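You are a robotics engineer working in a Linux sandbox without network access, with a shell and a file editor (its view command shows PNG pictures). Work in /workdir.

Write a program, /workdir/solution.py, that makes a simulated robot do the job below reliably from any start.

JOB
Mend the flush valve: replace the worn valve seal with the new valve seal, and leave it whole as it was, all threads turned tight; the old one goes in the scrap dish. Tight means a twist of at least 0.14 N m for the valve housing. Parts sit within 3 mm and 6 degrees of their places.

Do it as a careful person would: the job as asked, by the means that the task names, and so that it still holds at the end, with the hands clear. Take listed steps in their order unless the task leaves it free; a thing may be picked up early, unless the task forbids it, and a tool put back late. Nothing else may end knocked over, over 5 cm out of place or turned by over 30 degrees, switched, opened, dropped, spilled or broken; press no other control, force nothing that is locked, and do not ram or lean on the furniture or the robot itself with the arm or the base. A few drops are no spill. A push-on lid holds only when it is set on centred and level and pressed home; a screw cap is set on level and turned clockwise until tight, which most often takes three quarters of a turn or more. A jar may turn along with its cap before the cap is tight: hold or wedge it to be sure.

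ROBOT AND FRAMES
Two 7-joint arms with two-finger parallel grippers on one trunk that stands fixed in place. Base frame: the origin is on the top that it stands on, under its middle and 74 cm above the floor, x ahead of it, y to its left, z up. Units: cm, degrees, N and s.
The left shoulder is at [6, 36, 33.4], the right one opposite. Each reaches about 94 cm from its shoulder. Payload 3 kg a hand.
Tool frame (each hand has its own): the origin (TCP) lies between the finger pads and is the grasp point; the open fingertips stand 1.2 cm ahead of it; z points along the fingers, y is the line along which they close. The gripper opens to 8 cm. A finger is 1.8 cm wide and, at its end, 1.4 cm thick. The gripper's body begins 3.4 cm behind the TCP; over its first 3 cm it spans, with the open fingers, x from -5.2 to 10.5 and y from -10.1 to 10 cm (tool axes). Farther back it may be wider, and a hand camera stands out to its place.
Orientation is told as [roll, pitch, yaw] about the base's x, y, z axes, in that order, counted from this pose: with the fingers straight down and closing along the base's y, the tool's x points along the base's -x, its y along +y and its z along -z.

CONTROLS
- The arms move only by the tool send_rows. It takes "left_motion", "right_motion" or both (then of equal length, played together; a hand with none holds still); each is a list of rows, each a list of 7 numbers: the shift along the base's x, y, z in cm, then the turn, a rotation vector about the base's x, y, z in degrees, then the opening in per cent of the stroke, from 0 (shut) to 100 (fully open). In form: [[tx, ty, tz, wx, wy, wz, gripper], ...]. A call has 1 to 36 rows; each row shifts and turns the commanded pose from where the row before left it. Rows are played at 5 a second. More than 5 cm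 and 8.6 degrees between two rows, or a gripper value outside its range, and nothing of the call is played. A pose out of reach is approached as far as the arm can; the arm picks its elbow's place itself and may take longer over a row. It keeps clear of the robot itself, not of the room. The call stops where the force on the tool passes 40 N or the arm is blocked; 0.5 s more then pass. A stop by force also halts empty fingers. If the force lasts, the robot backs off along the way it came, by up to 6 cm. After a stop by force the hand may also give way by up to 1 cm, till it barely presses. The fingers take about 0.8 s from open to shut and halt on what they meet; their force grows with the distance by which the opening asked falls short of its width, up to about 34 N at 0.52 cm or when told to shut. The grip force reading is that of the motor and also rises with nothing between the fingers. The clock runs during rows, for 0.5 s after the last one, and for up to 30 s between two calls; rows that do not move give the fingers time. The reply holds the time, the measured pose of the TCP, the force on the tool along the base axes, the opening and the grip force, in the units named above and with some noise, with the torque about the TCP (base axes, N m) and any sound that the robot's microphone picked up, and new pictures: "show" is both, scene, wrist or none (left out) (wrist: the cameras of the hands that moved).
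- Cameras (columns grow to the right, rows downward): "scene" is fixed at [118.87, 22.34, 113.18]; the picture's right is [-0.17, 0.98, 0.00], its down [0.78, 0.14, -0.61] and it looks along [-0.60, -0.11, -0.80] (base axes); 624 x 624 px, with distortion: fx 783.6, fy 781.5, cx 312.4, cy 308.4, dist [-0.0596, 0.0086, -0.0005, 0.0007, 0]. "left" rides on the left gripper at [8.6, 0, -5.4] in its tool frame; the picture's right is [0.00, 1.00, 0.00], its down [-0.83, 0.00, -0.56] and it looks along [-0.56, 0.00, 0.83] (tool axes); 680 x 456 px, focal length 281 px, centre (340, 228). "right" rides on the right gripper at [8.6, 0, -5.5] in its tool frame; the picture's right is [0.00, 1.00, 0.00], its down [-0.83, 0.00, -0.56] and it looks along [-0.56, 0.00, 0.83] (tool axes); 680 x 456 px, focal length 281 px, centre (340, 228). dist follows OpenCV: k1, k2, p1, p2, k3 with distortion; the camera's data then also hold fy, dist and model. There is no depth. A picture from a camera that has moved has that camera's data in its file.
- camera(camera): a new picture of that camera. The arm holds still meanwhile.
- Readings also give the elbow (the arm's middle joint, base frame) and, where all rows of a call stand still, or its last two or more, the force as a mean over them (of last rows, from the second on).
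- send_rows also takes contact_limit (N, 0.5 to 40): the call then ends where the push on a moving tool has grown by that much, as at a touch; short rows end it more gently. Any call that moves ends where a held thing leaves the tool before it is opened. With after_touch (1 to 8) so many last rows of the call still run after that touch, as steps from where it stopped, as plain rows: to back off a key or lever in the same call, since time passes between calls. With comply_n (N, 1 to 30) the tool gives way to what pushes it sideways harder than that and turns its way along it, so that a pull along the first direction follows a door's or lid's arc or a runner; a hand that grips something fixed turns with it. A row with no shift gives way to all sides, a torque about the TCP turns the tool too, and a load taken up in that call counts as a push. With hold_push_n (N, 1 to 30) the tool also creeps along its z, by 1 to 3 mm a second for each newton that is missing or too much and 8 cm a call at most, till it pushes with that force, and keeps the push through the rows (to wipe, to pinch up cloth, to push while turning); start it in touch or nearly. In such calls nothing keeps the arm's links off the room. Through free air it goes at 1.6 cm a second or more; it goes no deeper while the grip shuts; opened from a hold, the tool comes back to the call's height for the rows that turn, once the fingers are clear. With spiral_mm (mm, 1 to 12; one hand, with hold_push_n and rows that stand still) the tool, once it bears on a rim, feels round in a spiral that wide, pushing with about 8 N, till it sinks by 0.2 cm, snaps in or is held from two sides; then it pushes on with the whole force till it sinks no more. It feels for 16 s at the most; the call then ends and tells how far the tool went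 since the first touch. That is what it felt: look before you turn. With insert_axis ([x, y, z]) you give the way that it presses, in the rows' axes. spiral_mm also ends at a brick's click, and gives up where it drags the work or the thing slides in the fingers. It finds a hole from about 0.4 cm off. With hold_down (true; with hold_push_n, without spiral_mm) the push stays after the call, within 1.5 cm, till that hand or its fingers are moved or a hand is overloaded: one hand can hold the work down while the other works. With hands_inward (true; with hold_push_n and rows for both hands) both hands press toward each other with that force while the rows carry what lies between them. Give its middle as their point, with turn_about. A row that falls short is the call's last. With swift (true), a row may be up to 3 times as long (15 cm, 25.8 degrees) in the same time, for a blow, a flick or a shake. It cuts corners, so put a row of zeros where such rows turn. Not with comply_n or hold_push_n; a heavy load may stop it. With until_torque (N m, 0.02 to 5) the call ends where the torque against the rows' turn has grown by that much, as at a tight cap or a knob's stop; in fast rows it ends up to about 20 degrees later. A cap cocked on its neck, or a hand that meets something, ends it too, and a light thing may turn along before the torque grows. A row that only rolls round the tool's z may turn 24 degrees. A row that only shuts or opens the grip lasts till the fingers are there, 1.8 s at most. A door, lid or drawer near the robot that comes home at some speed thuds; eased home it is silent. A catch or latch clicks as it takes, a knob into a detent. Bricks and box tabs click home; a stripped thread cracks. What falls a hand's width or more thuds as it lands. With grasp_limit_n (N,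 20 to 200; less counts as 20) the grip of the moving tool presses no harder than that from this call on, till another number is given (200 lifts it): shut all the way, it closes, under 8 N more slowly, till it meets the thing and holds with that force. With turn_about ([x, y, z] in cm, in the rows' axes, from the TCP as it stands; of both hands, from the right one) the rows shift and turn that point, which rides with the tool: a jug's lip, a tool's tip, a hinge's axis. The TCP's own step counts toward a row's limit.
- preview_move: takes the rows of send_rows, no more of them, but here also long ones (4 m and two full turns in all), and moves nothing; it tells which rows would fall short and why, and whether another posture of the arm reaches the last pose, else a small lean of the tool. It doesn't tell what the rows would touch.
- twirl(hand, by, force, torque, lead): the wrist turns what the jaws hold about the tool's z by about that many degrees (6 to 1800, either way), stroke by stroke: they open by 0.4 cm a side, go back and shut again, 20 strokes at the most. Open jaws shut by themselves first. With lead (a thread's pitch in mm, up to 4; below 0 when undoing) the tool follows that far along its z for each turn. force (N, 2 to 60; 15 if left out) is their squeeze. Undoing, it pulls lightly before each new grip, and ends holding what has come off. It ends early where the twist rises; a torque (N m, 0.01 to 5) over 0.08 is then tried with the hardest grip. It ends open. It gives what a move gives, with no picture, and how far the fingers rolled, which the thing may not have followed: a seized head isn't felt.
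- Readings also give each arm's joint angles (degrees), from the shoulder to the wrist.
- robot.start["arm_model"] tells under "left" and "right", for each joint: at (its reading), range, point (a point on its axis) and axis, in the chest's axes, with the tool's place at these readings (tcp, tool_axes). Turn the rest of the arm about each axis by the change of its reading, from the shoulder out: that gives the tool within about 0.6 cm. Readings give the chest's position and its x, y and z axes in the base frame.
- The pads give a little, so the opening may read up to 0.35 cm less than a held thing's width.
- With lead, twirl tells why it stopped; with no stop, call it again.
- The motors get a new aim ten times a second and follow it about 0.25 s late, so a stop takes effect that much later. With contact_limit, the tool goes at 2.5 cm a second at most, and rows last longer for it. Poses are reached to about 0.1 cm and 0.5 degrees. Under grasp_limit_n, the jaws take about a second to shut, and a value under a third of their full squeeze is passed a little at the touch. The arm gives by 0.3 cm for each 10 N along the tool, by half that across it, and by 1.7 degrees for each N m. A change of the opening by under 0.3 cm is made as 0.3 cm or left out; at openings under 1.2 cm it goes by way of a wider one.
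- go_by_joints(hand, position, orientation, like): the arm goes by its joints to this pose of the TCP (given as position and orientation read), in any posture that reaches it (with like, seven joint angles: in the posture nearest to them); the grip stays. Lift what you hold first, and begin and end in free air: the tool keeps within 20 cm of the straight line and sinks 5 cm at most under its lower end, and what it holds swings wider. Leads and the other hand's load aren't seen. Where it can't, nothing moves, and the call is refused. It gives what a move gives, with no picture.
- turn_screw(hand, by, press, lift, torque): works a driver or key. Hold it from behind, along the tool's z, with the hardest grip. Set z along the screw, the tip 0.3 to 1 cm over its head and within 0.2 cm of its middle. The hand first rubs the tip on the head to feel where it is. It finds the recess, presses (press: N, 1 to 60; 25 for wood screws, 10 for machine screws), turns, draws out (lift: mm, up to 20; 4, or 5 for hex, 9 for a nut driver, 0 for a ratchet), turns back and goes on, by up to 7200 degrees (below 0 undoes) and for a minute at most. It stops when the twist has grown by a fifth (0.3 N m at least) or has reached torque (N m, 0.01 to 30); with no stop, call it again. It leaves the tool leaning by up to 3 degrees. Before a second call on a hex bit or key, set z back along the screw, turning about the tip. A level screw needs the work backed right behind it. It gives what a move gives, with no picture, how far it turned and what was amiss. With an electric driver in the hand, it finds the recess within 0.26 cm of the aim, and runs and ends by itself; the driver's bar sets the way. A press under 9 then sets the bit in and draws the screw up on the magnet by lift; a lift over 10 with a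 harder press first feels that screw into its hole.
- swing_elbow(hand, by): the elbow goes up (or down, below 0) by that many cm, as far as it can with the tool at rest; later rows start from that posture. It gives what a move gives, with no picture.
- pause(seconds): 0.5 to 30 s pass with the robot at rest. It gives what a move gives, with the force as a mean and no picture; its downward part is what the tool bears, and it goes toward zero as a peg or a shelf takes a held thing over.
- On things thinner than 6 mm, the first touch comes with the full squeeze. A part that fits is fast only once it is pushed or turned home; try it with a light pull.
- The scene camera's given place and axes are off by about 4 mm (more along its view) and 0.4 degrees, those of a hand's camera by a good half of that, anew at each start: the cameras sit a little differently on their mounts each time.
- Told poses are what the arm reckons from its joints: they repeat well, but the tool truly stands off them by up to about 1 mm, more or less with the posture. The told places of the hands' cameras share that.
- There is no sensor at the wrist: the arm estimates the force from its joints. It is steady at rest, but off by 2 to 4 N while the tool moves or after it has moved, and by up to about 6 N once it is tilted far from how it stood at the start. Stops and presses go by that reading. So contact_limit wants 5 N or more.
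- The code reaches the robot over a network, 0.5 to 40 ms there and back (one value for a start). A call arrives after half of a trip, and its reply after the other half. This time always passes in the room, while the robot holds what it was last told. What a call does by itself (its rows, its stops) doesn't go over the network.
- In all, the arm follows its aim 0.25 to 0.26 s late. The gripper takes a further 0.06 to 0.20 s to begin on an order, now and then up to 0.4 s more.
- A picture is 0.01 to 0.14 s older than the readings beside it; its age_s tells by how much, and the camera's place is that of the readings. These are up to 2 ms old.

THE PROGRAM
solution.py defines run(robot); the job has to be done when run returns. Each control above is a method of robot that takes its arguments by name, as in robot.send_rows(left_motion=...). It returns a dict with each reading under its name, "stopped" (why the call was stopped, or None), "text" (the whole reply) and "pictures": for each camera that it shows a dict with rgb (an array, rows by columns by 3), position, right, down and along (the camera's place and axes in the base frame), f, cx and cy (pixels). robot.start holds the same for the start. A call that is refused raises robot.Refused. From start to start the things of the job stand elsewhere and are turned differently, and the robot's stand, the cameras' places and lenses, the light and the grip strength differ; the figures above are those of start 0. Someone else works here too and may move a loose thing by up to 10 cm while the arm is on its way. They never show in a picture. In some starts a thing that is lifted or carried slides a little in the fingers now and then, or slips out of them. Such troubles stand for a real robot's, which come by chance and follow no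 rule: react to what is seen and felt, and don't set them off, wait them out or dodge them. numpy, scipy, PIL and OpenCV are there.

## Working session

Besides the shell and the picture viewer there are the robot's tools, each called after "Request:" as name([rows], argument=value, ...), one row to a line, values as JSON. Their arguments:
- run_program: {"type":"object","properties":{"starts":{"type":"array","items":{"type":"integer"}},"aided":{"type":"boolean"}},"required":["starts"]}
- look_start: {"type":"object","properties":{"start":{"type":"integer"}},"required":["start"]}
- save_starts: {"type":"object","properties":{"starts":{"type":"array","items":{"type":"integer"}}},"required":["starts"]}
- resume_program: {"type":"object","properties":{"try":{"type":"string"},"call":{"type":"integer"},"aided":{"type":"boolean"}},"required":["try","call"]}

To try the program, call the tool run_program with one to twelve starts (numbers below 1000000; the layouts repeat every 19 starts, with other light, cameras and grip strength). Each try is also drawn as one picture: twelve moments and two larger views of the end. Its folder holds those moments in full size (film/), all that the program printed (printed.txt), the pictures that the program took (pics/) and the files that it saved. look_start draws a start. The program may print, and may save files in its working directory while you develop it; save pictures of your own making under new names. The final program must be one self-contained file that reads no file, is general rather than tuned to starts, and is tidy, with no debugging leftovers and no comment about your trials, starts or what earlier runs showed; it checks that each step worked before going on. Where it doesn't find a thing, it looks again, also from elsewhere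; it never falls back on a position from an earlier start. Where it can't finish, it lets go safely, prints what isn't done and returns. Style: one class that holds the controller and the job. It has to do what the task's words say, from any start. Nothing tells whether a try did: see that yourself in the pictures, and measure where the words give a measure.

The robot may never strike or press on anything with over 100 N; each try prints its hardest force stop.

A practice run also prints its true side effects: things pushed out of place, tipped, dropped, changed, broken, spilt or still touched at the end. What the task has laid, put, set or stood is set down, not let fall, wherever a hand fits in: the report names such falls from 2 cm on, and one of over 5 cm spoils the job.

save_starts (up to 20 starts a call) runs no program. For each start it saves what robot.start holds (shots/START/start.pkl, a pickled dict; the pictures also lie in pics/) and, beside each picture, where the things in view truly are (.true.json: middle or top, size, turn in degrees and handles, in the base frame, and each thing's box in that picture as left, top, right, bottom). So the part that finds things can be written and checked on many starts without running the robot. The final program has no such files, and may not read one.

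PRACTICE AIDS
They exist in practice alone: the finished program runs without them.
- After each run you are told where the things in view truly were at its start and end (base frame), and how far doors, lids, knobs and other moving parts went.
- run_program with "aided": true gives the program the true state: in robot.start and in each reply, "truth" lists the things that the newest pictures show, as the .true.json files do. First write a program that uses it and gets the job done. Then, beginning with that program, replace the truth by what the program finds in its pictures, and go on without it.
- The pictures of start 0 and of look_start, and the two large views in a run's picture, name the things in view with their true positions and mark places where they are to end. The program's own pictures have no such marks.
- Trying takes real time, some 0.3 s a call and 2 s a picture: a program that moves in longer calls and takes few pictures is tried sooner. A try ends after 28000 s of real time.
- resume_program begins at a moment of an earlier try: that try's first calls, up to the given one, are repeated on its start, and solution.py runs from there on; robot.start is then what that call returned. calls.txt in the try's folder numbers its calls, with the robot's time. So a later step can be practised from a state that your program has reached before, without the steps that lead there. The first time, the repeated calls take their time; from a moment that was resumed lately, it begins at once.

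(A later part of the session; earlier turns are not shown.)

```bash
cd /workdir && cat src/e_see.py src/f_plan.py
```

```text
    # ------------------------------------------------------------------ seeing

    def snap(self, hand):
        """A view from the hand's camera, with a mask of what its fingers hide."""
        reply = self.robot.camera(camera=hand)
        self.note(hand, reply)
        picture, tool = reply["pictures"][hand], self.pose(hand)
        told = make_pose(picture["position"], np.transpose([picture[k] for k in ("right", "down", "along")]))
        on_hand = np.linalg.inv(tool) @ told
        view = dict(hand=hand, tool=tool, on_hand=on_hand, camera=tool @ self.mounts[hand] @ on_hand,
                    f=picture["f"], centre=np.array([picture["cx"], picture["cy"]]),
                    rgb=picture["rgb"], tint=tints(picture["rgb"]),
                    hidden=np.zeros(picture["rgb"].shape[:2], np.uint8))
        for corners in finger_solids(self.width(hand)):
            cover(view["hidden"], view, placed(tool, corners))
        view["hidden"] = cv2.dilate(view["hidden"], np.ones((3, 3), np.uint8))
        return view

    def calibrate(self, hand, views):
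        """Find how the camera truly sits from its finger pads, which stay dark in every view."""
        grey = np.max([view["rgb"].mean(2) for view in views], 0)
        bench = dict(views[0], camera=views[0]["on_hand"], hidden=0 * views[0]["hidden"])
        pads, half = finger_solids(self.width(hand))[:2], self.width(hand) / 2 + 0.2
        dark = lookup(grey, project(bench, np.mean(pads, 1))).mean()
        bench["pad"] = np.clip((dark + 70 - grey) / 50, 0, 1)
        solids = [(None, box((-1, 1), (-half, half), (-0.6, 1.3)))] + [("pad", pad) for pad in pads]
        freedoms = np.vstack([np.eye(6)[:3], np.append(np.zeros(3), bench["camera"][:3, 2])])
        pose = fit([bench], solids, np.eye(4), freedoms, 0.4)
        if clearness([bench], solids, pose) > 0.5:
            self.mounts[hand] = np.linalg.inv(pose)
        for view in views:
            view["camera"] = view["tool"] @ self.mounts[hand] @ view["on_hand"]

    def chart(self, views):
        """Map the table: space is free wherever a camera has seen bare wood through it."""
        cells = np.moveaxis(np.indices(MAP_SHAPE), 0, -1) * MAP_CELL + MAP_CORNER
        clear = np.zeros(MAP_SHAPE, bool)
        for view in views:
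            wood = ndimage.distance_transform_edt(cv2.medianBlur(likeness(view, "wood"), 5) > 0.5)
            depth = (cells - view["camera"][:3, 3]) @ view["camera"][:3, 2]
            clear |= lookup(wood, project(view, cells)) * depth / view["f"] > 0.7
        patches, _ = ndimage.label(clear[..., 0])
        bare = clear[..., 0] & (np.bincount(patches.ravel())[patches] > 40)
        table = np.zeros(bare.shape, np.uint8)
        cv2.fillConvexPoly(table, cv2.convexHull(cv2.findNonZero(bare.astype(np.uint8))), 1)
        self.inland = ndimage.distance_transform_edt(np.pad(table, 1))[1:-1, 1:-1] * MAP_CELL
        standing = ~clear[..., 0] & (self.inland > MAP_CELL)
        known = [(*pose[:2, 3], 8.5) for pose in self.things.values()]
        for x, y, radius in known + [(x, y, radius + 2.5) for x, y, radius, _ in TRUNK_POSTS]:
            standing &= np.hypot(cells[..., 0, 0] - x, cells[..., 0, 1] - y) > radius
        solid = ~clear & ndimage.binary_opening(standing)[..., None] & (cells[..., 2] < TALLEST)
        solid = ndimage.binary_propagation(solid & (cells[..., 2] == 0), np.ones((3, 3, 3)), solid)
        solid = np.logical_or.accumulate(solid[..., ::-1], 2)[..., ::-1]
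        self.free_space = ndimage.distance_transform_edt(~solid) * MAP_CELL

    def solids(self, name):
        """The model of a thing; that of the valve has the parts that now show on it."""
        if name in self.tilts:
            pose = tipped(name, self.tilts[name])
            return [(colour or "pale", placed(pose, corners)) for colour, corners in SOLIDS[name]]
        if name != "valve":
            return SOLIDS[name]
        shown = [part for part in SEATS if part in self.stack
                 and ("housing" not in self.stack or part in ("button", "housing", "base"))]
        return [(None if part == "worn seal" else colour, corners + UP * self.stack[part])
                for part in shown for colour, corners in SOLIDS[part]]

    def spot(self, views, name, around, radius):
        """Note where the views show a thing near a place; tells how clearly they do, if at all."""
        solids = self.solids(name)
        guess = make_pose(at_height(around, 0), self.things.get(name, np.eye(4))[:3, :3])
        pose, score = search(views, solids, guess, radius)
        others = [other[:2, 3] for key, other in self.things.items() if key not in (name, "tray")]
        taken = "seal" not in name and any(np.linalg.norm(pose[:2, 3] - other) < 3 for other in others)
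        if score < 0.45 or taken:
            return 0.0
        if "seal" in name:
            ring = pose[:3, 3] + 3.6 * heading(AZIMUTHS)
            if max(lookup(likeness(view, "wood"), project(view, ring)).mean() for view in views) < 0.4:
                pose = fit(views, solids, shifted(pose, UP * TRAY_FLOOR), ON_TABLE[:2])
                score = clearness(views[-1:], solids, pose) if len(views) == 1 else score
                if name == "seal":
                    self.things["tray"] = pose
        if name in self.things and self.tilts.get(name) != 90:  # the outline does not tell how a round thing is turned
            change = wrapped(yaw_of(pose) - yaw_of(self.things[name]), 180) * (name == "valve")
            pose = make_pose(pose[:3, 3], turned(self.things[name], change)[:3, :3])
        self.things[name] = pose
        return score

    def spot_fallen(self, views, name, around, radius):
        """The same for a thing that may have fallen over, which is noted too."""
        def spot_at(tilt):
            self.tilts = {part: old for part, old in {**self.tilts, name: tilt}.items() if old}
            return self.spot(views, name, around, radius)

        return spot_at(max(TILTS[name], key=spot_at) if name in TILTS else 0)

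    def without_load(self, view):
        """The view with what the hand carries masked out."""
        load, hidden = self.loads[view["hand"]], view["hidden"].copy()
        for _, corners in self.solids(load["name"]) if load else ():
            cover(hidden, view, placed(view["tool"] @ load["grip"], corners * 1.1))
        return dict(view, hidden=hidden)

    def look(self, hand, name):
        """Look at a thing, and at the load on the way; tells how far it is from where it was."""
        before = self.things[name]
        view = self.snap(hand)
        if self.loads[hand]:
            self.check_load(view)
        views = [self.without_load(view)]
        if not (self.spot(views, name, before[:3, 3], 2) or self.spot(views, name, before[:3, 3], 14)):
            self.lost.append((hand, name))
            raise RuntimeError(f"the {name} is not where it was")
        return np.linalg.norm((self.things[name] - before)[:2, 3])

    def confirm(self, hand, name):
        if self.look(hand, name) > 1.2:
            raise RuntimeError(f"the {name} has moved")

    def hunt(self, hand, name):
        """Look for a thing from high up, from more and more places."""
        around, views = self.place(name), []
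        self.rest(OTHER[hand])
        for offset in ((0, 0), (15, 0), (0, 15), (0, -15), (-12, 0)):
            poses = [hand_pose(at_height(around[:2] + offset, z), AZIMUTHS, 34) for z in (34, 44)]
            if self.goes_to(hand, np.concatenate(poses)):
                views.append(self.without_load(self.snap(hand)))
                if self.spot_fallen(views, name, around, 15 + 8 * len(views)):
                    return
        raise RuntimeError(f"the {name} is nowhere to be seen")

    def examine(self, part):
        """See from close by how a part rests that has fallen, and how the button is turned."""
        option = self.hover(part, lambda: self.lift_option(part))
        self.come_close(option, part, self.grip_kind(part))
        view = self.snap(option["hand"])
        self.spot_fallen([view], part, self.place(part), 3)
        if part == "button" and part not in self.tilts:
            seen = markings(view, self.things[part])
            agreement = [(np.roll(self.markings, turn, 1) * seen).sum() for turn in range(360)]
            self.things[part] = turned(self.things[part], np.argmax(agreement))
            if max(agreement) < 0.35 * (self.markings ** 2).sum():
                self.tilts[part] = 180
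        self.withdraw(option["hand"])

    def shows(self, hand, part):
        """Whether a part is to be seen where it should be on the valve."""
        view = self.snap(hand)
        colour, corners = first(solid for solid in SOLIDS[part] if solid[0])
        inner = (corners + corners.mean(0)) / 2 + UP * self.stack[part]
        return lookup(likeness(view, colour), project(view, placed(self.things["valve"], inner))).mean() > 0.25

    def held_solids(self, load):
        if load["name"] == "button" and "button" not in self.tilts:
            return [("plain", body((1.69, 1.9)))]
        squash = min(load["width"] / 4.25, 1) if load["name"] == "seal" else 1
        return [(colour, corners * (1, squash, 1)) for colour, corners in self.solids(load["name"])]

    def learn_load(self, view):
        """See how a thing sits in the fingers while it still stands level at a known height."""
        load = self.loads[view["hand"]]
        solids, pose = self.held_solids(load), view["tool"] @ load["grip"]
        start = turned(pose, stance(view["tool"])[0] - yaw_of(pose))
        level = fit([view], solids, start, ON_TABLE[:2], 0.6)
        load["grip"] = np.linalg.inv(view["tool"]) @ make_pose(level[:3, 3], pose[:3, :3])
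        load["seen"] = np.linalg.inv(view["tool"]) @ fit([view], solids, level, IN_HAND, 0.2)

    def check_load(self, view):
        """Follow how far a carried thing has slid in the fingers."""
        load = self.loads[view["hand"]]
        if load["seen"] is not None:
            pose = fit([view], self.held_solids(load), view["tool"] @ load["seen"], IN_HAND, 0.8)
            slide = np.clip((np.linalg.inv(view["tool"]) @ pose - load["seen"])[:3, 3], -0.8, 0.8)
            load["grip"], load["slide"] = shifted(load["grip"], slide - load["slide"]), slide

    def valve_follows(self, hand, rise):
        """Raise the hand a little with what it grips; tells whether the valve's base comes along."""
        self.nudge(hand, rise)
        view, base = self.without_load(self.snap(hand)), self.things["valve"]
        scores = [clearness([view], SOLIDS["base"], fit([view], SOLIDS["base"], pose, ON_TABLE, 0.3))
                  for pose in (base, shifted(base, UP * rise))]
        return scores[1] > scores[0]

    # ------------------------------------------------------------------ choosing how and where

    def place(self, name):
        return self.things[name][:3, 3]

    def either_hand(self, paths, hands=HANDS, **conditions):
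        """Options for these paths while the other hand waits, the easiest first."""
        options = [option for hand in hands
                   for option in self.options(hand, paths, self.resting[OTHER[hand]], **conditions)]
        return sorted(options, key=self.effort)

    def grip_kind(self, name):
        if self.tilts.get(name) == 90:
            return "lying " + name
        return "base" if name == "valve" and "housing" not in self.stack else name

    def grip_options(self, name, pose, lean=0.0, hands=HANDS):
        """Ways to grip a thing that stands in this pose, numbered by their turn about it."""
        on_rod = pose[2, 3] > 2
        turns = (0, 180) if self.tilts.get(name) == 90 else AZIMUTHS
        grips = grip_pose(self.grip_kind(name), pose[:3, 3], np.add(yaw_of(pose), turns), lean)
        paths = [down_to(grip, 18 - pose[2, 3] if on_rod else 12) for grip in grips]
        under = "valve" if on_rod else "dish" if name == "worn seal" else "tray"
        return self.either_hand(paths, hands, skip=(name, under))

    def lift_option(self, name):
        """A way to lift a loose part, with the hand leaning no more than it must."""
        options = [(self.effort(option) + abs(lean) / 10, option) for lean in (0, 20, 35, 48, -20)
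                   for option in self.grip_options(name, self.things[name], lean)[:1]]
        return min(options, key=lambda item: item[0])[1] if options else None

    def carry_option(self, name, target, leans=(0,), keep_yaw=False):
        """The way to grip a loose thing so that the same hand can stand it at the target."""
        starts = []
        for lean in leans:
            ends = {(end["hand"], end["number"] * keep_yaw): end
                    for end in self.grip_options(name, target, lean)[::-1]}
            for start in self.grip_options(name, self.things[name], lean):
                if end := ends.get((start["hand"], start["number"] * keep_yaw)):
                    cost = self.effort(start) - end["merit"] + lean / 25
                    starts.append((cost, dict(start, margin=min(start["margin"], end["margin"]))))
        return min(starts, key=lambda item: item[0])[1] if starts else None

    def goal_of(self, part):
        """Where a part is to end."""
        if part == "worn seal":
            return shifted(self.things["dish"], UP * TRAY_FLOOR)
        return shifted(self.things["valve"], UP * SEATS[part])

    def onward_option(self, part):
        return self.carry_option(part, self.goal_of(part), (0, 20, 40) if part == "worn seal" else (0,))

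    def twist_options(self, place):
        """Ways to come down on the housing and turn it by a stroke, anticlockwise."""
        grips = grip_pose("valve", at_height(place, 0), AZIMUTHS)
        paths = [np.concatenate([down_to(grip, 16), line(grip, turned(grip, STROKE), turn_step=24)])
                 for grip in grips]
        return self.either_hand(paths, skip=("valve",))

    def partner_paths(self, part, place, azimuth):
        """How the pulling hand may come down on a part, given the azimuth of the holding hand."""
        turns, lean = ((-40, -20, 0, 20, 40), 0) if part == "button" else ((160, 180, 200), 45)
        return [down_to(grip_pose(part, at_height(place, SEATS[part]), azimuth + turn, lean), 21 - SEATS[part])
                for turn in turns]

    def pairing(self, part, place):
        """The best options for one hand to hold the valve at a place while the other pulls a part."""
        close = dict(skip=("valve",), close_work=True)
        paths = [polyline(*holder_poses(place, azimuth, 7), holder_poses(place, azimuth, 12.9)[2])
                 for azimuth in AZIMUTHS]
        pairs = []
        for hand in HANDS:
            for hold in self.options(hand, paths, **close):
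                partner = self.partner_paths(part, place, AZIMUTHS[hold["number"]])
                for pull in self.options(OTHER[hand], partner, self.balls(hand, hold["trace"][::2]), **close):
                    pairs.append((dict(hold, other=self.balls(pull["hand"], pull["trace"])), pull))
        return max(pairs, key=lambda pair: pair[0]["merit"] + pair[1]["merit"], default=())

    def elbow_room(self, place):
        """The least margin of the work that is still to be done on a valve at this place."""
        pairs = [self.pairing(part, place) for part in ("button", "worn seal") if part in self.stack]
        twists = self.twist_options(place)
        if not (all(pairs) and twists):
            return -1.0
        return min([max(twist["margin"] for twist in twists)] + [o["margin"] for pair in pairs for o in pair])

    def free_spots(self, name, near, wanted, hands=HANDS):
        """Bare places for a thing within reach of these hands, the roomiest and nearest first."""
        cells = np.argwhere(self.inland > 8)
        spots = np.pad(cells * MAP_CELL, ((0, 0), (0, 1))) + MAP_CORNER
        room = self.room(spots, skip=(name,))
        for hand in hands:
            room[abs(np.linalg.norm((spots - self.arms[hand]["points"][0])[:, :2], axis=1) - 53) > 28] = 0
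        merits = np.minimum(room, wanted) - 0.15 * np.linalg.norm(spots - at_height(near, 0), axis=1)
        chosen = []
        for i in np.argsort(-merits):
            if room[i] > THING_POSTS[name][0][0] + 3 and all(np.linalg.norm(spots[i] - s) > 4 for s in chosen):
                chosen.append(spots[i])
        return make_pose(np.reshape(chosen, (-1, 3)), np.eye(3))
```

```bash
cd /workdir && cat src/g_hand.py src/i_run.py src/z_run.py
```

```text
    # ------------------------------------------------------------------ handling

    def hover(self, name, plan):
        """Bring a hand over a thing by a plan, which is made anew while the thing is found moved."""
        for _ in range(8):
            option = plan()
            if option is None:
                break
            self.rest(OTHER[option["hand"]])
            if self.gets_to(option) and self.look(option["hand"], name) < 1.2:
                return option
        raise RuntimeError(f"no hand gets to work at the {name}")

    def expect(self, hand, kind):
        """See by the opening that the fingers are shut on a thing of this kind."""
        if kind == "button" and self.width(hand) < 1:
            self.lose(hand, kind)
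        if abs(self.width(hand) - GRIPS[kind][1]) > (0.65 if "seal" in kind else 0.4):
            raise RuntimeError(f"the {hand} hand has missed the {kind}")

    def close_on(self, hand, kind):
        self.jaws(hand, 0)
        self.expect(hand, kind)

    def come_close(self, option, name, kind, seat=0.0):
        """Bring the open hand down to just over a thing, or over a part that sits that high on it."""
        hand, (_, width, height) = option["hand"], GRIPS[kind]
        self.jaws(hand, width + 2.2)
        over = max(self.place(name)[2] + seat + height, ROD_TIP * (name == "valve")) + 3
        self.move(hand, lifted_to(grip_pose(kind, self.place(name), *stance(option["path"][0])), over), 2)

    def grasp(self, option, name, kind, seat=0.0):
        """Come down on a thing, or on a part that sits that high on it, and grip it."""
        hand, width = option["hand"], GRIPS[kind][1]
        self.come_close(option, name, kind, seat)
        self.confirm(hand, name)
        goal = grip_pose(kind, self.place(name) + UP * seat, *stance(option["path"][0]))
        self.move(hand, lifted_to(goal, self.aim[hand][2, 3] - 1), 1)
        self.creep(hand, shifted(goal, UP * 0.6))
        self.feel(hand, goal, 7, 0.2)
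        self.jaws(hand, 0)
        for _ in range(3):
            if self.width(hand) > width + 0.55:  # the fingertips have caught what it sits on
                self.jaws(hand, width + 2.2)
                self.nudge(hand, 0.15)
                self.jaws(hand, 0)
        self.expect(hand, kind)

    def take(self, hand, name, pose):
        """Note that the hand has a thing, which stands in this pose, between its fingers."""
        upright = -1 if name in self.tilts else 0.93 if name == "valve" else 0.7  # the least cosine of its tilt
        self.loads[hand] = dict(name=name, grip=np.linalg.inv(self.pose(hand)) @ pose, upright=upright,
                                width=self.width(hand), seen=None, slide=np.zeros(3))
        if name not in ("valve", "worn seal"):
            self.learn_load(self.snap(hand))

    def pick(self, name, plan):
        """Lift a loose thing; tells with which hand."""
        option = self.hover(name, plan)
        hand = option["hand"]
        self.grasp(option, name, self.grip_kind(name))
        self.take(hand, name, self.things[name])
        seen = self.pose(hand) @ self.loads[hand]["grip"]
        rolled = (seen - self.things[name])[:3, 3]
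        if np.linalg.norm(rolled) > 0.3:  # it has rolled off the middle of the pads as they shut
            self.let_go(hand)
            self.move(hand, shifted(self.aim[hand], rolled), 0.3)
            self.close_on(hand, self.grip_kind(name))
            self.take(hand, name, seen)
        del self.things[name]
        self.move(hand, shifted(self.aim[hand], UP * 12), 2)
        return hand

    def fetch(self, part, plan):
        """Have a part in a hand; one that lies where the plan finds no way is first moved."""
        if not self.carrying(part) and plan() is None:
            self.park(self.pick(part, lambda: self.lift_option(part)))
        return self.carrying(part) or self.pick(part, plan)

    def carrying(self, name):
        return next((hand for hand in HANDS if self.loads[hand] and self.loads[hand]["name"] == name), None)

    def put_options(self, hand, target, turns=AZIMUTHS, lift=12, skip=()):
        """Ways for the hand to bring what it carries down to the target, turned by any of these."""
        to_tool = np.linalg.inv(self.loads[hand]["grip"])
        paths = [down_to(turned(target, turn) @ to_tool, lift) for turn in turns]
        return self.either_hand(paths, (hand,), skip=skip)

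    def tool_over(self, hand, foot):
        """The hand's pose that has its load upright on this place, turned as it is now."""
        grip = self.loads[hand]["grip"]
        return make_pose(foot, spin(UP, yaw_of(self.aim[hand] @ grip))) @ np.linalg.inv(grip)

    def let_go(self, hand):
        self.bear(hand, 0)
        self.jaws(hand, max(self.width(hand), GRIPS[self.loads[hand]["name"]][1]) + 1.6)
        self.loads[hand] = None
        self.aim[hand] = self.pose(hand)

    def set_down(self, hand, foot):
        """Stand what the hand carries on the place below it, and see that it stands."""
        load = self.loads[hand]
        self.check_load(self.snap(hand))
        goal = self.tool_over(hand, foot)
        self.move(hand, shifted(goal, UP * 3), 2)
        if not (self.feel(hand, shifted(goal, UP), 8, 0.45) or self.feel(hand, shifted(goal, -2 * UP), 5)):
            raise RuntimeError(f"nothing bears the {load['name']}")
        self.things[load["name"]] = make_pose(foot, spin(UP, yaw_of(self.pose(hand) @ load["grip"])))
        self.let_go(hand)
        self.move(hand, shifted(self.aim[hand], UP * 12), 2)
        self.look(hand, load["name"])

    def park(self, hand):
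        """Stand what the hand carries where it is least in the way of what is still to do."""
        name, valve = self.loads[hand]["name"], self.place("valve")
        needed = min(self.elbow_room(valve), 2) - 0.5
        spots = [(self.effort(options[0]) + rank / 20, target, options)
                 for rank, target in enumerate(self.free_spots(name, valve, 13, (hand,))[:70])
                 if (options := self.put_options(hand, target, AZIMUTHS[::2]))]
        rated = []
        for _, target, options in sorted(spots, key=lambda spot: spot[0]):
            self.things[name] = target
            onward = self.onward_option(name)
            spare = min(self.elbow_room(valve), needed) - (3 * max(0.6 - onward["margin"], 0) if onward else 20)
            spare -= 20 * ("seal" in self.things and self.lift_option("seal") is None)
            del self.things[name]
            rated.append((spare, target, options))
            if spare >= needed:
                break
        if not rated:
            raise RuntimeError(f"there is no place for the {name}")
        _, target, options = max(rated, key=lambda spot: spot[0])
        self.travel(options)
        self.set_down(hand, target[:3, 3])

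    def hand_over(self, giver):
        """Pass an upside-down part to the other hand, which takes it by its top; tells how it then sits."""
        taker, load = OTHER[giver], self.loads[giver]
        part = load["grip"] @ tipped(load["name"], 180)
        grips = grip_pose(load["name"], np.zeros(3), yaw_of(np.linalg.inv(part)[:, 1:]) + np.array([0, 180]))
        back, rolls = make_pose(-9 * UP, np.eye(3)), make_pose(0 * UP, spin(UP, (45, -45)))
        meetings = hand_pose(box((38, 52), (-12, 12), (36,))[:, None, None], AZIMUTHS[::2, None], 90) @ rolls
        self.rest(taker)
        for give in self.either_hand([polyline(pose, pose @ back) for pose in meetings.reshape(-1, 4, 4)], (giver,)):
            paths = [polyline(pose @ back, pose) for pose in give["path"][0] @ part @ grips]
            takes = self.options(taker, paths, self.balls(giver, give["trace"]), close_work=True)
            if takes and self.gets_to(give):
                self.jaws(taker, GRIPS[load["name"]][1] + 2.2)
                grip = grips[self.travel(takes)["number"]]
                self.creep(taker, self.pose(giver) @ part @ grip)
                self.close_on(taker, load["name"])
                self.let_go(giver)
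                self.loads[taker] = dict(load, grip=np.linalg.inv(grip), seen=None)
                return taker
        raise RuntimeError(f"the hands cannot meet to turn the {load['name']} over")

    def set_right(self, part):
        """Stand a part that has fallen over on its foot again."""
        def top_first():
            return first(option for option in self.grip_options(part, self.things[part]) if option["number"] == 0)

        if self.tilts[part] == 90:
            hand = self.fetch(part, top_first)
            _, along, lean = LYING[part]
            self.loads[hand].update(grip=np.linalg.inv(hand_pose(UP * along, 0, lean)), seen=None)
            del self.tilts[part]
        else:
            giver = self.fetch(part, lambda: self.lift_option(part))
            hand = self.hand_over(giver)
            del self.tilts[part]
            self.move(giver, shifted(self.aim[giver], -9 * self.aim[giver][:3, 2]), 1.5)
        self.put_aside(part)
        self.lost.append((hand, part))

    def withdraw(self, hand):
        """Take a hand up and out from between the things, letting go of all but its load."""
        self.aim[hand] = self.pose(hand)
        azimuth, lean = stance(self.aim[hand])
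        away = self.things.get("valve", np.eye(4))[:3, 3] - self.aim[hand][:3, 3]
        if not self.loads[hand] and self.opening[hand] == 0:
            self.bear(hand, 0)
            self.jaws(hand, 8 if lean < 70 and np.hypot(*away[:2]) < 3 else self.width(hand) + 1.6)
        if lean > 70 and self.aim[hand][2, 3] < 16:
            back = max(12 - away @ heading(azimuth), 0)
            self.move(hand, shifted(self.aim[hand], -heading(azimuth) * back), 1.5)
        foot = self.aim[hand] @ (self.loads[hand]["grip"] if self.loads[hand] else np.eye(4))
        if foot[2, 3] < 17:
            self.move(hand, shifted(self.aim[hand], UP * (19 - foot[2, 3])), 1.5)

    # ------------------------------------------------------------------ running the job

    def attempt(self, action, *arguments):
        """Do something; tells whether it worked, and prints why if it did not."""
        try:
            action(*arguments)
        except (RuntimeError, self.robot.Refused) as setback:
            print(f"Setback: {setback}")
            return False
        return True

    def recover(self):
        """Take the hands clear, find and set right whatever is lost, and free them for a new grip."""
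        for hand in sorted(HANDS, key=lambda hand: stance(self.pose(hand))[1] < 70):
            self.withdraw(hand)
        for _ in range(3):
            while self.lost:
                hand, name = self.lost[0]
                self.hunt(hand, name)
                del self.lost[0]
                if name in TILTS:
                    self.examine(name)
            if not self.tilts:
                break
            self.set_right(first(self.tilts))
        else:
            raise RuntimeError("a part that has fallen over does not stay on its foot")
        for part in SEATS:
            self.put_aside(part)

    def carry_out(self, step):
        """Do a step, and after a setback try it anew; tells whether it is done."""
        self.shunned.clear()
        for _ in range(7):
            known = len(self.shunned)
            if self.attempt(step):
                return True
            if len(self.shunned) == known:
                self.shunned.clear()
            if not any(self.attempt(self.recover) for _ in range(3)):
                break
        return False

    def work(self):
        steps = self.steps()
        for done, (_, step) in enumerate(steps):
            if not self.carry_out(step):
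                if self.carrying("valve"):
                    self.attempt(self.shift_valve, self.home, False)
                self.attempt(self.clear_hands)
                print("Not done: " + "; ".join(title for title, _ in steps[done:]) + ".")
                return
        print("The flush valve is mended.")


def run(robot):
    ValveJob(robot).work()
```

```bash
cd /workdir && cat src/h_job.py
```

```text
    # ------------------------------------------------------------------ the steps of the job

    def survey(self):
        """Look over the table with both hands, find the things and map the rest."""
        for hand in HANDS:
            self.move(hand, lifted_to(self.aim[hand], 44))
        self.rest("left")
        views = []
        for shift in ((0, 0, 0), (8, 10, 4), (-6, 16, 0)):
            for hand in ("right", "left"):
                own = []
                for lookout in LOOKOUTS:
                    self.goes_to(hand, hand_pose(on_side(hand, np.add(lookout, shift)), AZIMUTHS, 34))
                    own.append(self.snap(hand))
                self.rest(hand)
                self.calibrate(hand, own)
                views += own
            missing = [name for name in ("valve", "seal", "dish") if not self.spot(views, name, (35, 0), 55)]
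            if not missing:
                self.things["tray"], self.home = self.things["seal"], self.things["valve"]
                return self.chart(views)
        raise RuntimeError(f"the {missing[0]} is nowhere to be seen")

    def shift_valve(self, target, keep_yaw):
        if not self.carrying("valve"):
            self.pick("valve", lambda: self.carry_option("valve", target, LEANS, keep_yaw))
        hand = self.carrying("valve")
        options = self.put_options(hand, target, (0,) if keep_yaw else AZIMUTHS)
        self.travel(options + self.put_options(hand, target, (-8, 8, -16, 16)))
        self.set_down(hand, target[:3, 3])

    def make_room(self):
        """Move the valve if the hands cannot work on it where it stands, and it can be lifted."""
        carried = self.carrying("valve")
        if not carried and (any(self.loads.values()) or "housing" in self.stack and self.screwed < 200):
            return
        here = -1.0 if carried else self.elbow_room(self.place("valve"))
        sites = []
        for target in self.free_spots("valve", (42, 0), 16)[:40] if here < 0.5 else ():
            margin = self.elbow_room(target[:3, 3])
            if margin > here + 1 and (carried or self.carry_option("valve", target, LEANS)):
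                sites.append((margin, target))
                if margin > 2.5:
                    break
        if sites:
            self.shift_valve(max(sites, key=lambda site: site[0])[1], False)
        elif carried:
            self.shift_valve(self.home, True)

    def over_valve(self, plan):
        """Bring a hand over the valve by the first of the options that a plan gives."""
        def best():
            self.make_room()
            return first(plan())

        return self.hover("valve", best)

    def meet(self, part):
        """Bring the hand that is to hold the valve near it while a part is pulled off.

        Tells that hand, its azimuth, and the balls of its arm along the way that it is to go.
        """
        hold = self.over_valve(lambda: self.pairing(part, self.place("valve")))
        holder = hold["hand"]
        trace, _ = self.follow(holder, self.joints(holder)[None], hold["path"][None])
        return holder, AZIMUTHS[hold["number"]], self.balls(holder, trace[0])

    def join(self, hand, part, azimuth, other):
        """Bring the pulling hand over a part, clear of the holding arm, and look; tells its option."""
        paths = self.partner_paths(part, self.place("valve"), azimuth)
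        option = self.travel(self.options(hand, paths, other, skip=("valve",), close_work=True))
        self.confirm(hand, "valve")
        return option

    def hold_valve(self, hand, azimuth, kind, height):
        """From behind the valve, grip its housing or its rod with a level hand."""
        self.jaws(hand, GRIPS[kind][1] + 2)
        _, behind, goal = holder_poses(self.place("valve"), azimuth, height)
        self.move(hand, behind, 2)
        self.move(hand, shifted(goal, -4.5 * heading(azimuth)), 2)
        self.creep(hand, goal)
        self.close_on(hand, kind)

    def leave_rod(self, hand, azimuth):
        self.jaws(hand, 1.6)
        self.move(hand, holder_poses(self.place("valve"), azimuth, self.aim[hand][2, 3])[1], 1.5)

    def leave_housing(self, hand, azimuth):
        """Open the holding hand; should the valve go along with a pad, strip that off downwards."""
        self.jaws(hand, 8)
        for _ in range(4):
            if self.look(OTHER[hand], "valve") < 0.6:
                return self.withdraw(hand)
            self.feel(hand, lifted_to(self.aim[hand], 5.4), 28, 0.2)
            self.bear(hand, 0)
            self.move(hand, shifted(self.aim[hand], -1.5 * heading(azimuth)))
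        raise RuntimeError(f"the valve clings to the {hand} hand")

    def pull_button(self):
        """One hand holds the housing down while the other pulls the button off."""
        if "button" in self.stack:
            holder, azimuth, swept = self.meet("button")
            hand = OTHER[holder]
            self.move(holder, holder_poses(self.place("valve"), azimuth, 7)[1], 2)
            pull = self.join(hand, "button", azimuth, swept)
            self.hold_valve(holder, azimuth, "housing", 7)
            self.grasp(pull, "valve", "button", SEATS["button"])
            seated = shifted(self.things["valve"], UP * SEATS["button"])
            grip = np.linalg.inv(self.pose(hand)) @ seated
            self.markings = markings(self.snap(hand), seated)
            self.nudge(hand, 4.5, 0.15)
            self.expect(hand, "button")
            self.aim[hand] = self.pose(hand)
            self.take(hand, "button", self.aim[hand] @ grip)
            del self.stack["button"]
            self.withdraw(hand)
            self.leave_housing(holder, azimuth)
        self.put_aside("button")

    def put_aside(self, part):
        hand = self.carrying(part)
        if hand:
            self.rest(OTHER[hand])
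            self.park(hand)

    def stroke(self, hand, degrees, push, rate):
        """Turn the gripped housing while pressing the valve on the table, and follow the thread.

        Tells how far the base has turned along, which it does once the twist beats its friction.
        """
        start, before = self.aim[hand], self.things["valve"]
        self.bear(hand, push)
        goal = turned(self.aim[hand], degrees)
        stopped = self.send(hand, line(self.aim[hand], goal, turn_step=rate), until_torque=0.7)
        if stopped and "torque" not in stopped:
            raise RuntimeError(f"the {hand} hand was stopped in a turn: {stopped}")
        went = turn_between(start, self.aim[hand])[2]
        self.bear(hand, 0)
        self.jaws(hand, 8)
        centred = self.look(hand, "valve") < 0.5  # then the fingers will draw it back to their axis
        along = wrapped(yaw_of(self.things["valve"]) - yaw_of(before) - went / 2, 180) + went / 2
        axis = before if centred else self.things["valve"]
        self.things["valve"] = make_pose(axis[:3, 3], turned(before, along)[:3, :3])
        self.screwed = max(self.screwed + along - went, -360)
        self.stack["housing"] = SEATS["housing"] + 0.6 * np.clip(1 - self.screwed / THREAD, 0, 1)
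        return along

    def regrip(self, hand, azimuth):
        """Turn the open hand round the housing to this azimuth, and grip again."""
        self.aim[hand] = self.pose(hand)
        goal = grip_pose("housing", self.place("valve") + UP * self.stack["housing"], azimuth)
        self.glide(hand, line(self.aim[hand], goal, turn_step=20))
        self.move(hand, goal)
        self.close_on(hand, "housing")

    def unscrew_housing(self):
        """Turn the housing off, pressing the valve on the table so that it does not turn along."""
        if "housing" in self.stack:
            option = self.over_valve(lambda: self.twist_options(self.place("valve")))
            hand, azimuth = option["hand"], stance(option["path"][0])[0]
            self.grasp(option, "valve", "housing", self.stack["housing"])
            for count in range(16):
                if self.screwed > THREAD - 20:
                    self.stroke(hand, 40, 33 if count else 24, 5)
                else:
                    self.stroke(hand, STROKE, 8, 16)
                self.regrip(hand, azimuth)
                if self.screwed < -30:
                    self.take(hand, "housing", shifted(self.things["valve"], UP * self.stack["housing"]))
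                    if not self.valve_follows(hand, 1.5):
                        break
                    self.loads[hand] = None
                    self.nudge(hand, -1.5)
                    self.screwed = 100
            else:
                raise RuntimeError("the housing does not come off")
            del self.stack["housing"]
            self.move(hand, shifted(self.aim[hand], UP * 14), 1)
        self.put_aside("housing")

    def lift_plunger(self):
        """Draw the plunger, with the float on it, off the rod."""
        if "plunger" in self.stack:
            option = self.over_valve(lambda: self.grip_options("plunger", self.goal_of("plunger")))
            hand = option["hand"]
            self.grasp(option, "valve", "plunger", SEATS["plunger"])
            self.take(hand, "plunger", self.goal_of("plunger"))
            del self.stack["plunger"]
            self.move(hand, shifted(self.aim[hand], UP * 13), 1)
        self.put_aside("plunger")

    def press_seal(self, option, height, force):
        """Press a seal down the rod with the fingertips, which sets it level; tells where it got."""
        hand, (azimuth, lean) = option["hand"], stance(option["path"][0])
        over_foot = GRIPS["seal"][2] + np.dot((FINGERTIPS, 0.95), heading(lean)[:2])
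        pose = grip_pose("seal", self.place("valve"), azimuth, lean)
        self.jaws(hand, 1.5)
        for z in (ROD_TIP + 1.6, ROD_TIP + 0.4):
            self.move(hand, lifted_to(pose, z + over_foot), 2)
        self.feel(hand, lifted_to(pose, height + over_foot), force, 0.2)
        self.bear(hand, 0)
        reached = self.pose(hand)[2, 3] - over_foot
        self.withdraw(hand)
        return reached

    def draw_seal(self, hand, height):
        """Draw the gripped worn seal up the rod to this height, allowing for how both arms give."""
        over_foot = self.pose(hand)[2, 3] - self.stack["worn seal"]
        self.stack["worn seal"] = height
        for _ in range(5):
            short = height + over_foot - self.push(hand) / HOLD_STIFFNESS - self.pose(hand)[2, 3]
            if short < 0.2:
                break
            self.nudge(hand, short, 0.2)
        self.bear(hand, 0)
        self.stack["worn seal"] = self.pose(hand)[2, 3] - over_foot
        self.expect(hand, "worn seal")
        if self.stack["worn seal"] < min(height - 0.8, ROD_TIP):
            raise RuntimeError("the worn seal does not come up the rod")

    def pull_worn_seal(self):
        """Draw the worn seal up the rod, which the other hand holds first above and then below it."""
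        if "worn seal" not in self.stack:
            return
        holder, azimuth, swept = self.meet("worn seal")
        hand, seat = OTHER[holder], SEATS["worn seal"]
        pull = self.join(hand, "worn seal", azimuth, swept)
        if self.stack["worn seal"] != seat:
            reached = self.press_seal(pull, seat - 1.8, 30)
            if reached < seat - 0.7:
                self.lose(hand, "worn seal")
            self.stack["worn seal"] = max(reached, seat)
        self.grasp(pull, "valve", "worn seal", self.stack["worn seal"])
        self.hold_valve(holder, azimuth, "base", ROD_TIP - 0.9)
        self.draw_seal(hand, seat + 1.8)
        self.jaws(hand, 5.3)
        self.aim[hand] = self.pose(hand)  # clear of the seat, the pads can take more of the seal
        self.nudge(hand, self.stack["worn seal"] + 0.75 - self.aim[hand][2, 3])
        self.close_on(hand, "worn seal")
        grip = np.linalg.inv(self.pose(hand)) @ shifted(self.things["valve"], UP * self.stack["worn seal"])
        self.draw_seal(hand, 9.2)
        self.leave_rod(holder, azimuth)
        self.hold_valve(holder, azimuth, "base", 7)
        self.draw_seal(hand, ROD_TIP + 2.5)
        self.aim[hand] = self.pose(hand)
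        self.take(hand, "worn seal", self.aim[hand] @ grip)
        del self.stack["worn seal"]
        self.withdraw(hand)
        self.withdraw(holder)

    def scrap_worn_seal(self):
        """Lay the worn seal in the dish, by way of the table if that hand cannot get there."""
        def plan():
            return self.handiest(self.put_options(hand, self.goal_of("worn seal"), skip=("dish",)))

        hand = self.carrying("worn seal")
        if hand:
            self.rest(OTHER[hand])
            if not plan():
                self.park(hand)
        hand = self.fetch("worn seal", lambda: self.onward_option("worn seal"))
        self.hover("dish", plan)
        azimuth, lean = stance(self.aim[hand])
        self.set_down(hand, self.goal_of("worn seal")[:3, 3] - heading(azimuth) * lean / 45)
        if np.linalg.norm((self.place("worn seal") - self.place("dish"))[:2]) > 3.5:
            raise RuntimeError("the worn seal is not in the dish")

    def bring(self, part, turn=None):
        """Carry a part to over the rod, if need be at a given turn; tells the hand."""
        def seated():
            return turned(self.goal_of(part), turn or 0)

        def pick_plan():
            return self.carry_option(part, seated(), keep_yaw=turn is not None) or self.carry_option(part, seated())

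        def put_plan():
            ways = [self.put_options(hand, seated(), turns, 18 - SEATS[part], ("valve",))
                    for turns in ((AZIMUTHS,) if turn is None else ((0,), AZIMUTHS))]
            return self.handiest(first(filter(None, ways)) or [])

        self.make_room()
        hand = self.fetch(part, pick_plan)
        self.hover("valve", put_plan)
        return hand

    def near_tip(self, hand, shift=0.0):
        """Bring the load down to just over the tip of the rod, provided that it still sits well."""
        load = self.loads[hand]
        if np.linalg.norm(load["slide"]) + abs(self.width(hand) - load["width"]) > 0.35:
            raise RuntimeError(f"the {load['name']} has slid in the fingers")
        for height in (1.4, 0.8, 0.4):
            self.move(hand, self.tool_over(hand, self.place("valve") + shift + UP * (ROD_TIP + height)), 0.5)

    def foot_height(self, hand):
        return (self.pose(hand) @ self.loads[hand]["grip"])[2, 3]

    def sink(self, hand, height, limit, step=0.15):
        """Lower the load's foot to this height, unless it takes too much; tells where it got."""
        drop = self.foot_height(hand) - height
        self.feel(hand, shifted(self.aim[hand], -UP * drop), limit, step)
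        self.nudge(hand, 0)
        return self.foot_height(hand)

    def thread_on(self, hand, height, force):
        """Get the load over the tip of the rod down to this height, feeling round if it catches."""
        if self.sink(hand, height - force / 2 / STIFFNESS, force) < height + 0.4:
            return
        self.bear(hand, 2)
        self.send(hand, self.aim[hand][None].repeat(3, 0), hold_push_n=force, spiral_mm=5)
        self.aim[hand] = self.pose(hand)
        if self.foot_height(hand) > height + 0.4 and self.sink(hand, height - 0.5, force) > height + 0.4:
            raise RuntimeError(f"the {self.loads[hand]['name']} does not go on the rod")

    def tap(self, hand, force):
        """Ease off and press the load down again with about this force."""
        eased = lifted_to(self.aim[hand], self.pose(hand)[2, 3] + 0.2)
        self.send(hand, np.array([eased] * 2))
        self.nudge(hand, -0.2 - force / STIFFNESS, 0.2)

    def find_hole(self, hand):
        """Touch the seal on the rod, spot after spot, till the tip is in its hole; tells the rim's height.

        Rubber drags the loose valve, so the seal is lifted between the spots. The first is well off
        the hole. Where the hand gets lower than there, light taps draw the valve in under it.
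        """
        side, rim = self.aim[hand][:3, 1], 0.0
        for shift in (0.8 * side, 0 * side, *0.35 * heading(AZIMUTHS[::4]), *0.65 * heading(AZIMUTHS[2::4])):
            self.near_tip(hand, shift)
            self.sink(hand, ROD_TIP - 0.8, 6)
            rim = max(rim, self.pose(hand)[2, 3])
            for _ in range(5):
                if 0.04 < rim - self.pose(hand)[2, 3] < 0.2:
                    self.tap(hand, 7)
            if rim - self.pose(hand)[2, 3] >= 0.2:
                return rim
            self.move(hand, lifted_to(self.aim[hand], rim + 1))
            self.confirm(hand, "valve")
        raise RuntimeError("the hole of the seal is not to be found")

    def start_seal(self, hand):
        """Press the seal on the tip of the rod with growing force, and make sure that it is on."""
        rim = self.find_hole(hand)
        for force in range(7, 32, 3):
            if self.pose(hand)[2, 3] > rim - 1.1:
                self.tap(hand, force)
        self.bear(hand, 0)
        self.look(hand, "valve")
        off = (self.pose(hand) @ self.loads[hand]["grip"])[:2, 3] - self.place("valve")[:2]
        depth = rim - self.pose(hand)[2, 3]
        if depth < 0.9 or np.linalg.norm(off) > 0.6:
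            self.pull_test(hand)
        self.leave_on(hand, ROD_TIP - depth)

    def pull_test(self, hand):
        """Make sure that the load holds on the rod, by lifting the valve with it."""
        if not self.valve_follows(hand, 1.2):
            raise RuntimeError(f"the {self.loads[hand]['name']} does not hold on the rod")
        self.nudge(hand, -1.2)

    def leave_on(self, hand, height):
        """Let go of the load at this height on the valve, and see that it stays there."""
        part = self.loads[hand]["name"]
        self.stack[part] = height
        self.let_go(hand)
        self.withdraw(hand)
        self.look(hand, "valve")
        if not self.shows(hand, part):
            self.lose(hand, part)

    def fit_seal(self):
        """Start the new seal on the rod, and press it some way down."""
        if "seal" not in self.stack:
            self.start_seal(self.bring("seal"))
        option = self.over_valve(lambda: self.grip_options("valve", self.things["valve"]))
        self.stack["seal"] = self.press_seal(option, 9, 30)
        if self.stack["seal"] > 10.8:
            raise RuntimeError("the seal does not slide down the rod")

    def fit_plunger(self):
        if "plunger" not in self.stack:
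            hand = self.bring("plunger")
            self.near_tip(hand)
            self.thread_on(hand, 12.9, 7)
            self.sink(hand, SEATS["plunger"] - 0.2, 24, 0.25)
            self.bear(hand, 26)
            self.bear(hand, 3)
            self.check_load(self.snap(hand))
            self.stack["seal"] = self.foot_height(hand) - GRIPS["seal"][2]
            if self.stack["seal"] > SEATS["seal"] + 0.35:
                raise RuntimeError("the seal has not gone home")
            self.stack["seal"] = SEATS["seal"]
            self.leave_on(hand, SEATS["plunger"])

    def set_housing_on(self):
        if "housing" not in self.stack:
            hand = self.bring("housing")
            self.near_tip(hand)
            self.sink(hand, 5.0, 9, 0.45)
            if self.sink(hand, 1.8, 8) > 3.3:
                raise RuntimeError("the housing does not go down on its thread")
            self.screwed = 0
            self.leave_on(hand, SEATS["housing"] + 0.6)

    def tighten_housing(self):
        """Turn the housing on till the base turns along, which under this push takes some 0.35 N m."""
        option = self.over_valve(lambda: self.twist_options(self.place("valve")))
        hand, azimuth = option["hand"], stance(option["path"][-1])[0]
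        self.grasp(option, "valve", "housing", self.stack["housing"])
        self.jaws(hand, 8)
        for _ in range(20):
            self.regrip(hand, azimuth)
            degrees = np.clip(THREAD - 10 - self.screwed, 30, STROKE)
            if self.stroke(hand, -degrees, 22, degrees / 8) < -6 and self.screwed > THREAD - 150:
                self.stack["housing"] = SEATS["housing"]
                return self.withdraw(hand)
        raise RuntimeError("the housing does not get tight")

    def fit_button(self):
        """Press the button on until it snaps, or holds when it is pulled."""
        hand = self.bring("button", 0)
        self.near_tip(hand)
        self.thread_on(hand, SEATS["button"] + 0.5, 9)
        self.heard = ""
        self.sink(hand, SEATS["button"] - 2, 30, 0.1)
        self.bear(hand, 0)
        if "snap" not in self.heard:
            self.pull_test(hand)
        self.leave_on(hand, SEATS["button"])

    def return_valve(self):
        """Stand the valve back as it stood, if the work has moved or turned it."""
        if "valve" in self.things:
            off = np.linalg.inv(self.home) @ self.things["valve"]
            if np.linalg.norm(off[:2, 3]) < 3 and abs(yaw_of(off)) < 18:
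                return
        self.shift_valve(self.home, True)

    def clear_hands(self):
        for hand in HANDS:
            self.withdraw(hand)
        for hand in HANDS:
            self.rest(hand)

    def steps(self):
        return [("look over the table", self.survey),
                ("pull the button off", self.pull_button),
                ("unscrew the housing", self.unscrew_housing),
                ("lift the plunger off", self.lift_plunger),
                ("pull the worn seal off", self.pull_worn_seal),
                ("lay the worn seal in the scrap dish", self.scrap_worn_seal),
                ("put the new seal on", self.fit_seal),
                ("push the seal home with the plunger", self.fit_plunger),
                ("set the housing on", self.set_housing_on),
                ("turn the housing tight", self.tighten_housing),
                ("press the button on", self.fit_button),
                ("stand the valve back in its place", self.return_valve),
                ("take the hands clear", self.clear_hands)]
```

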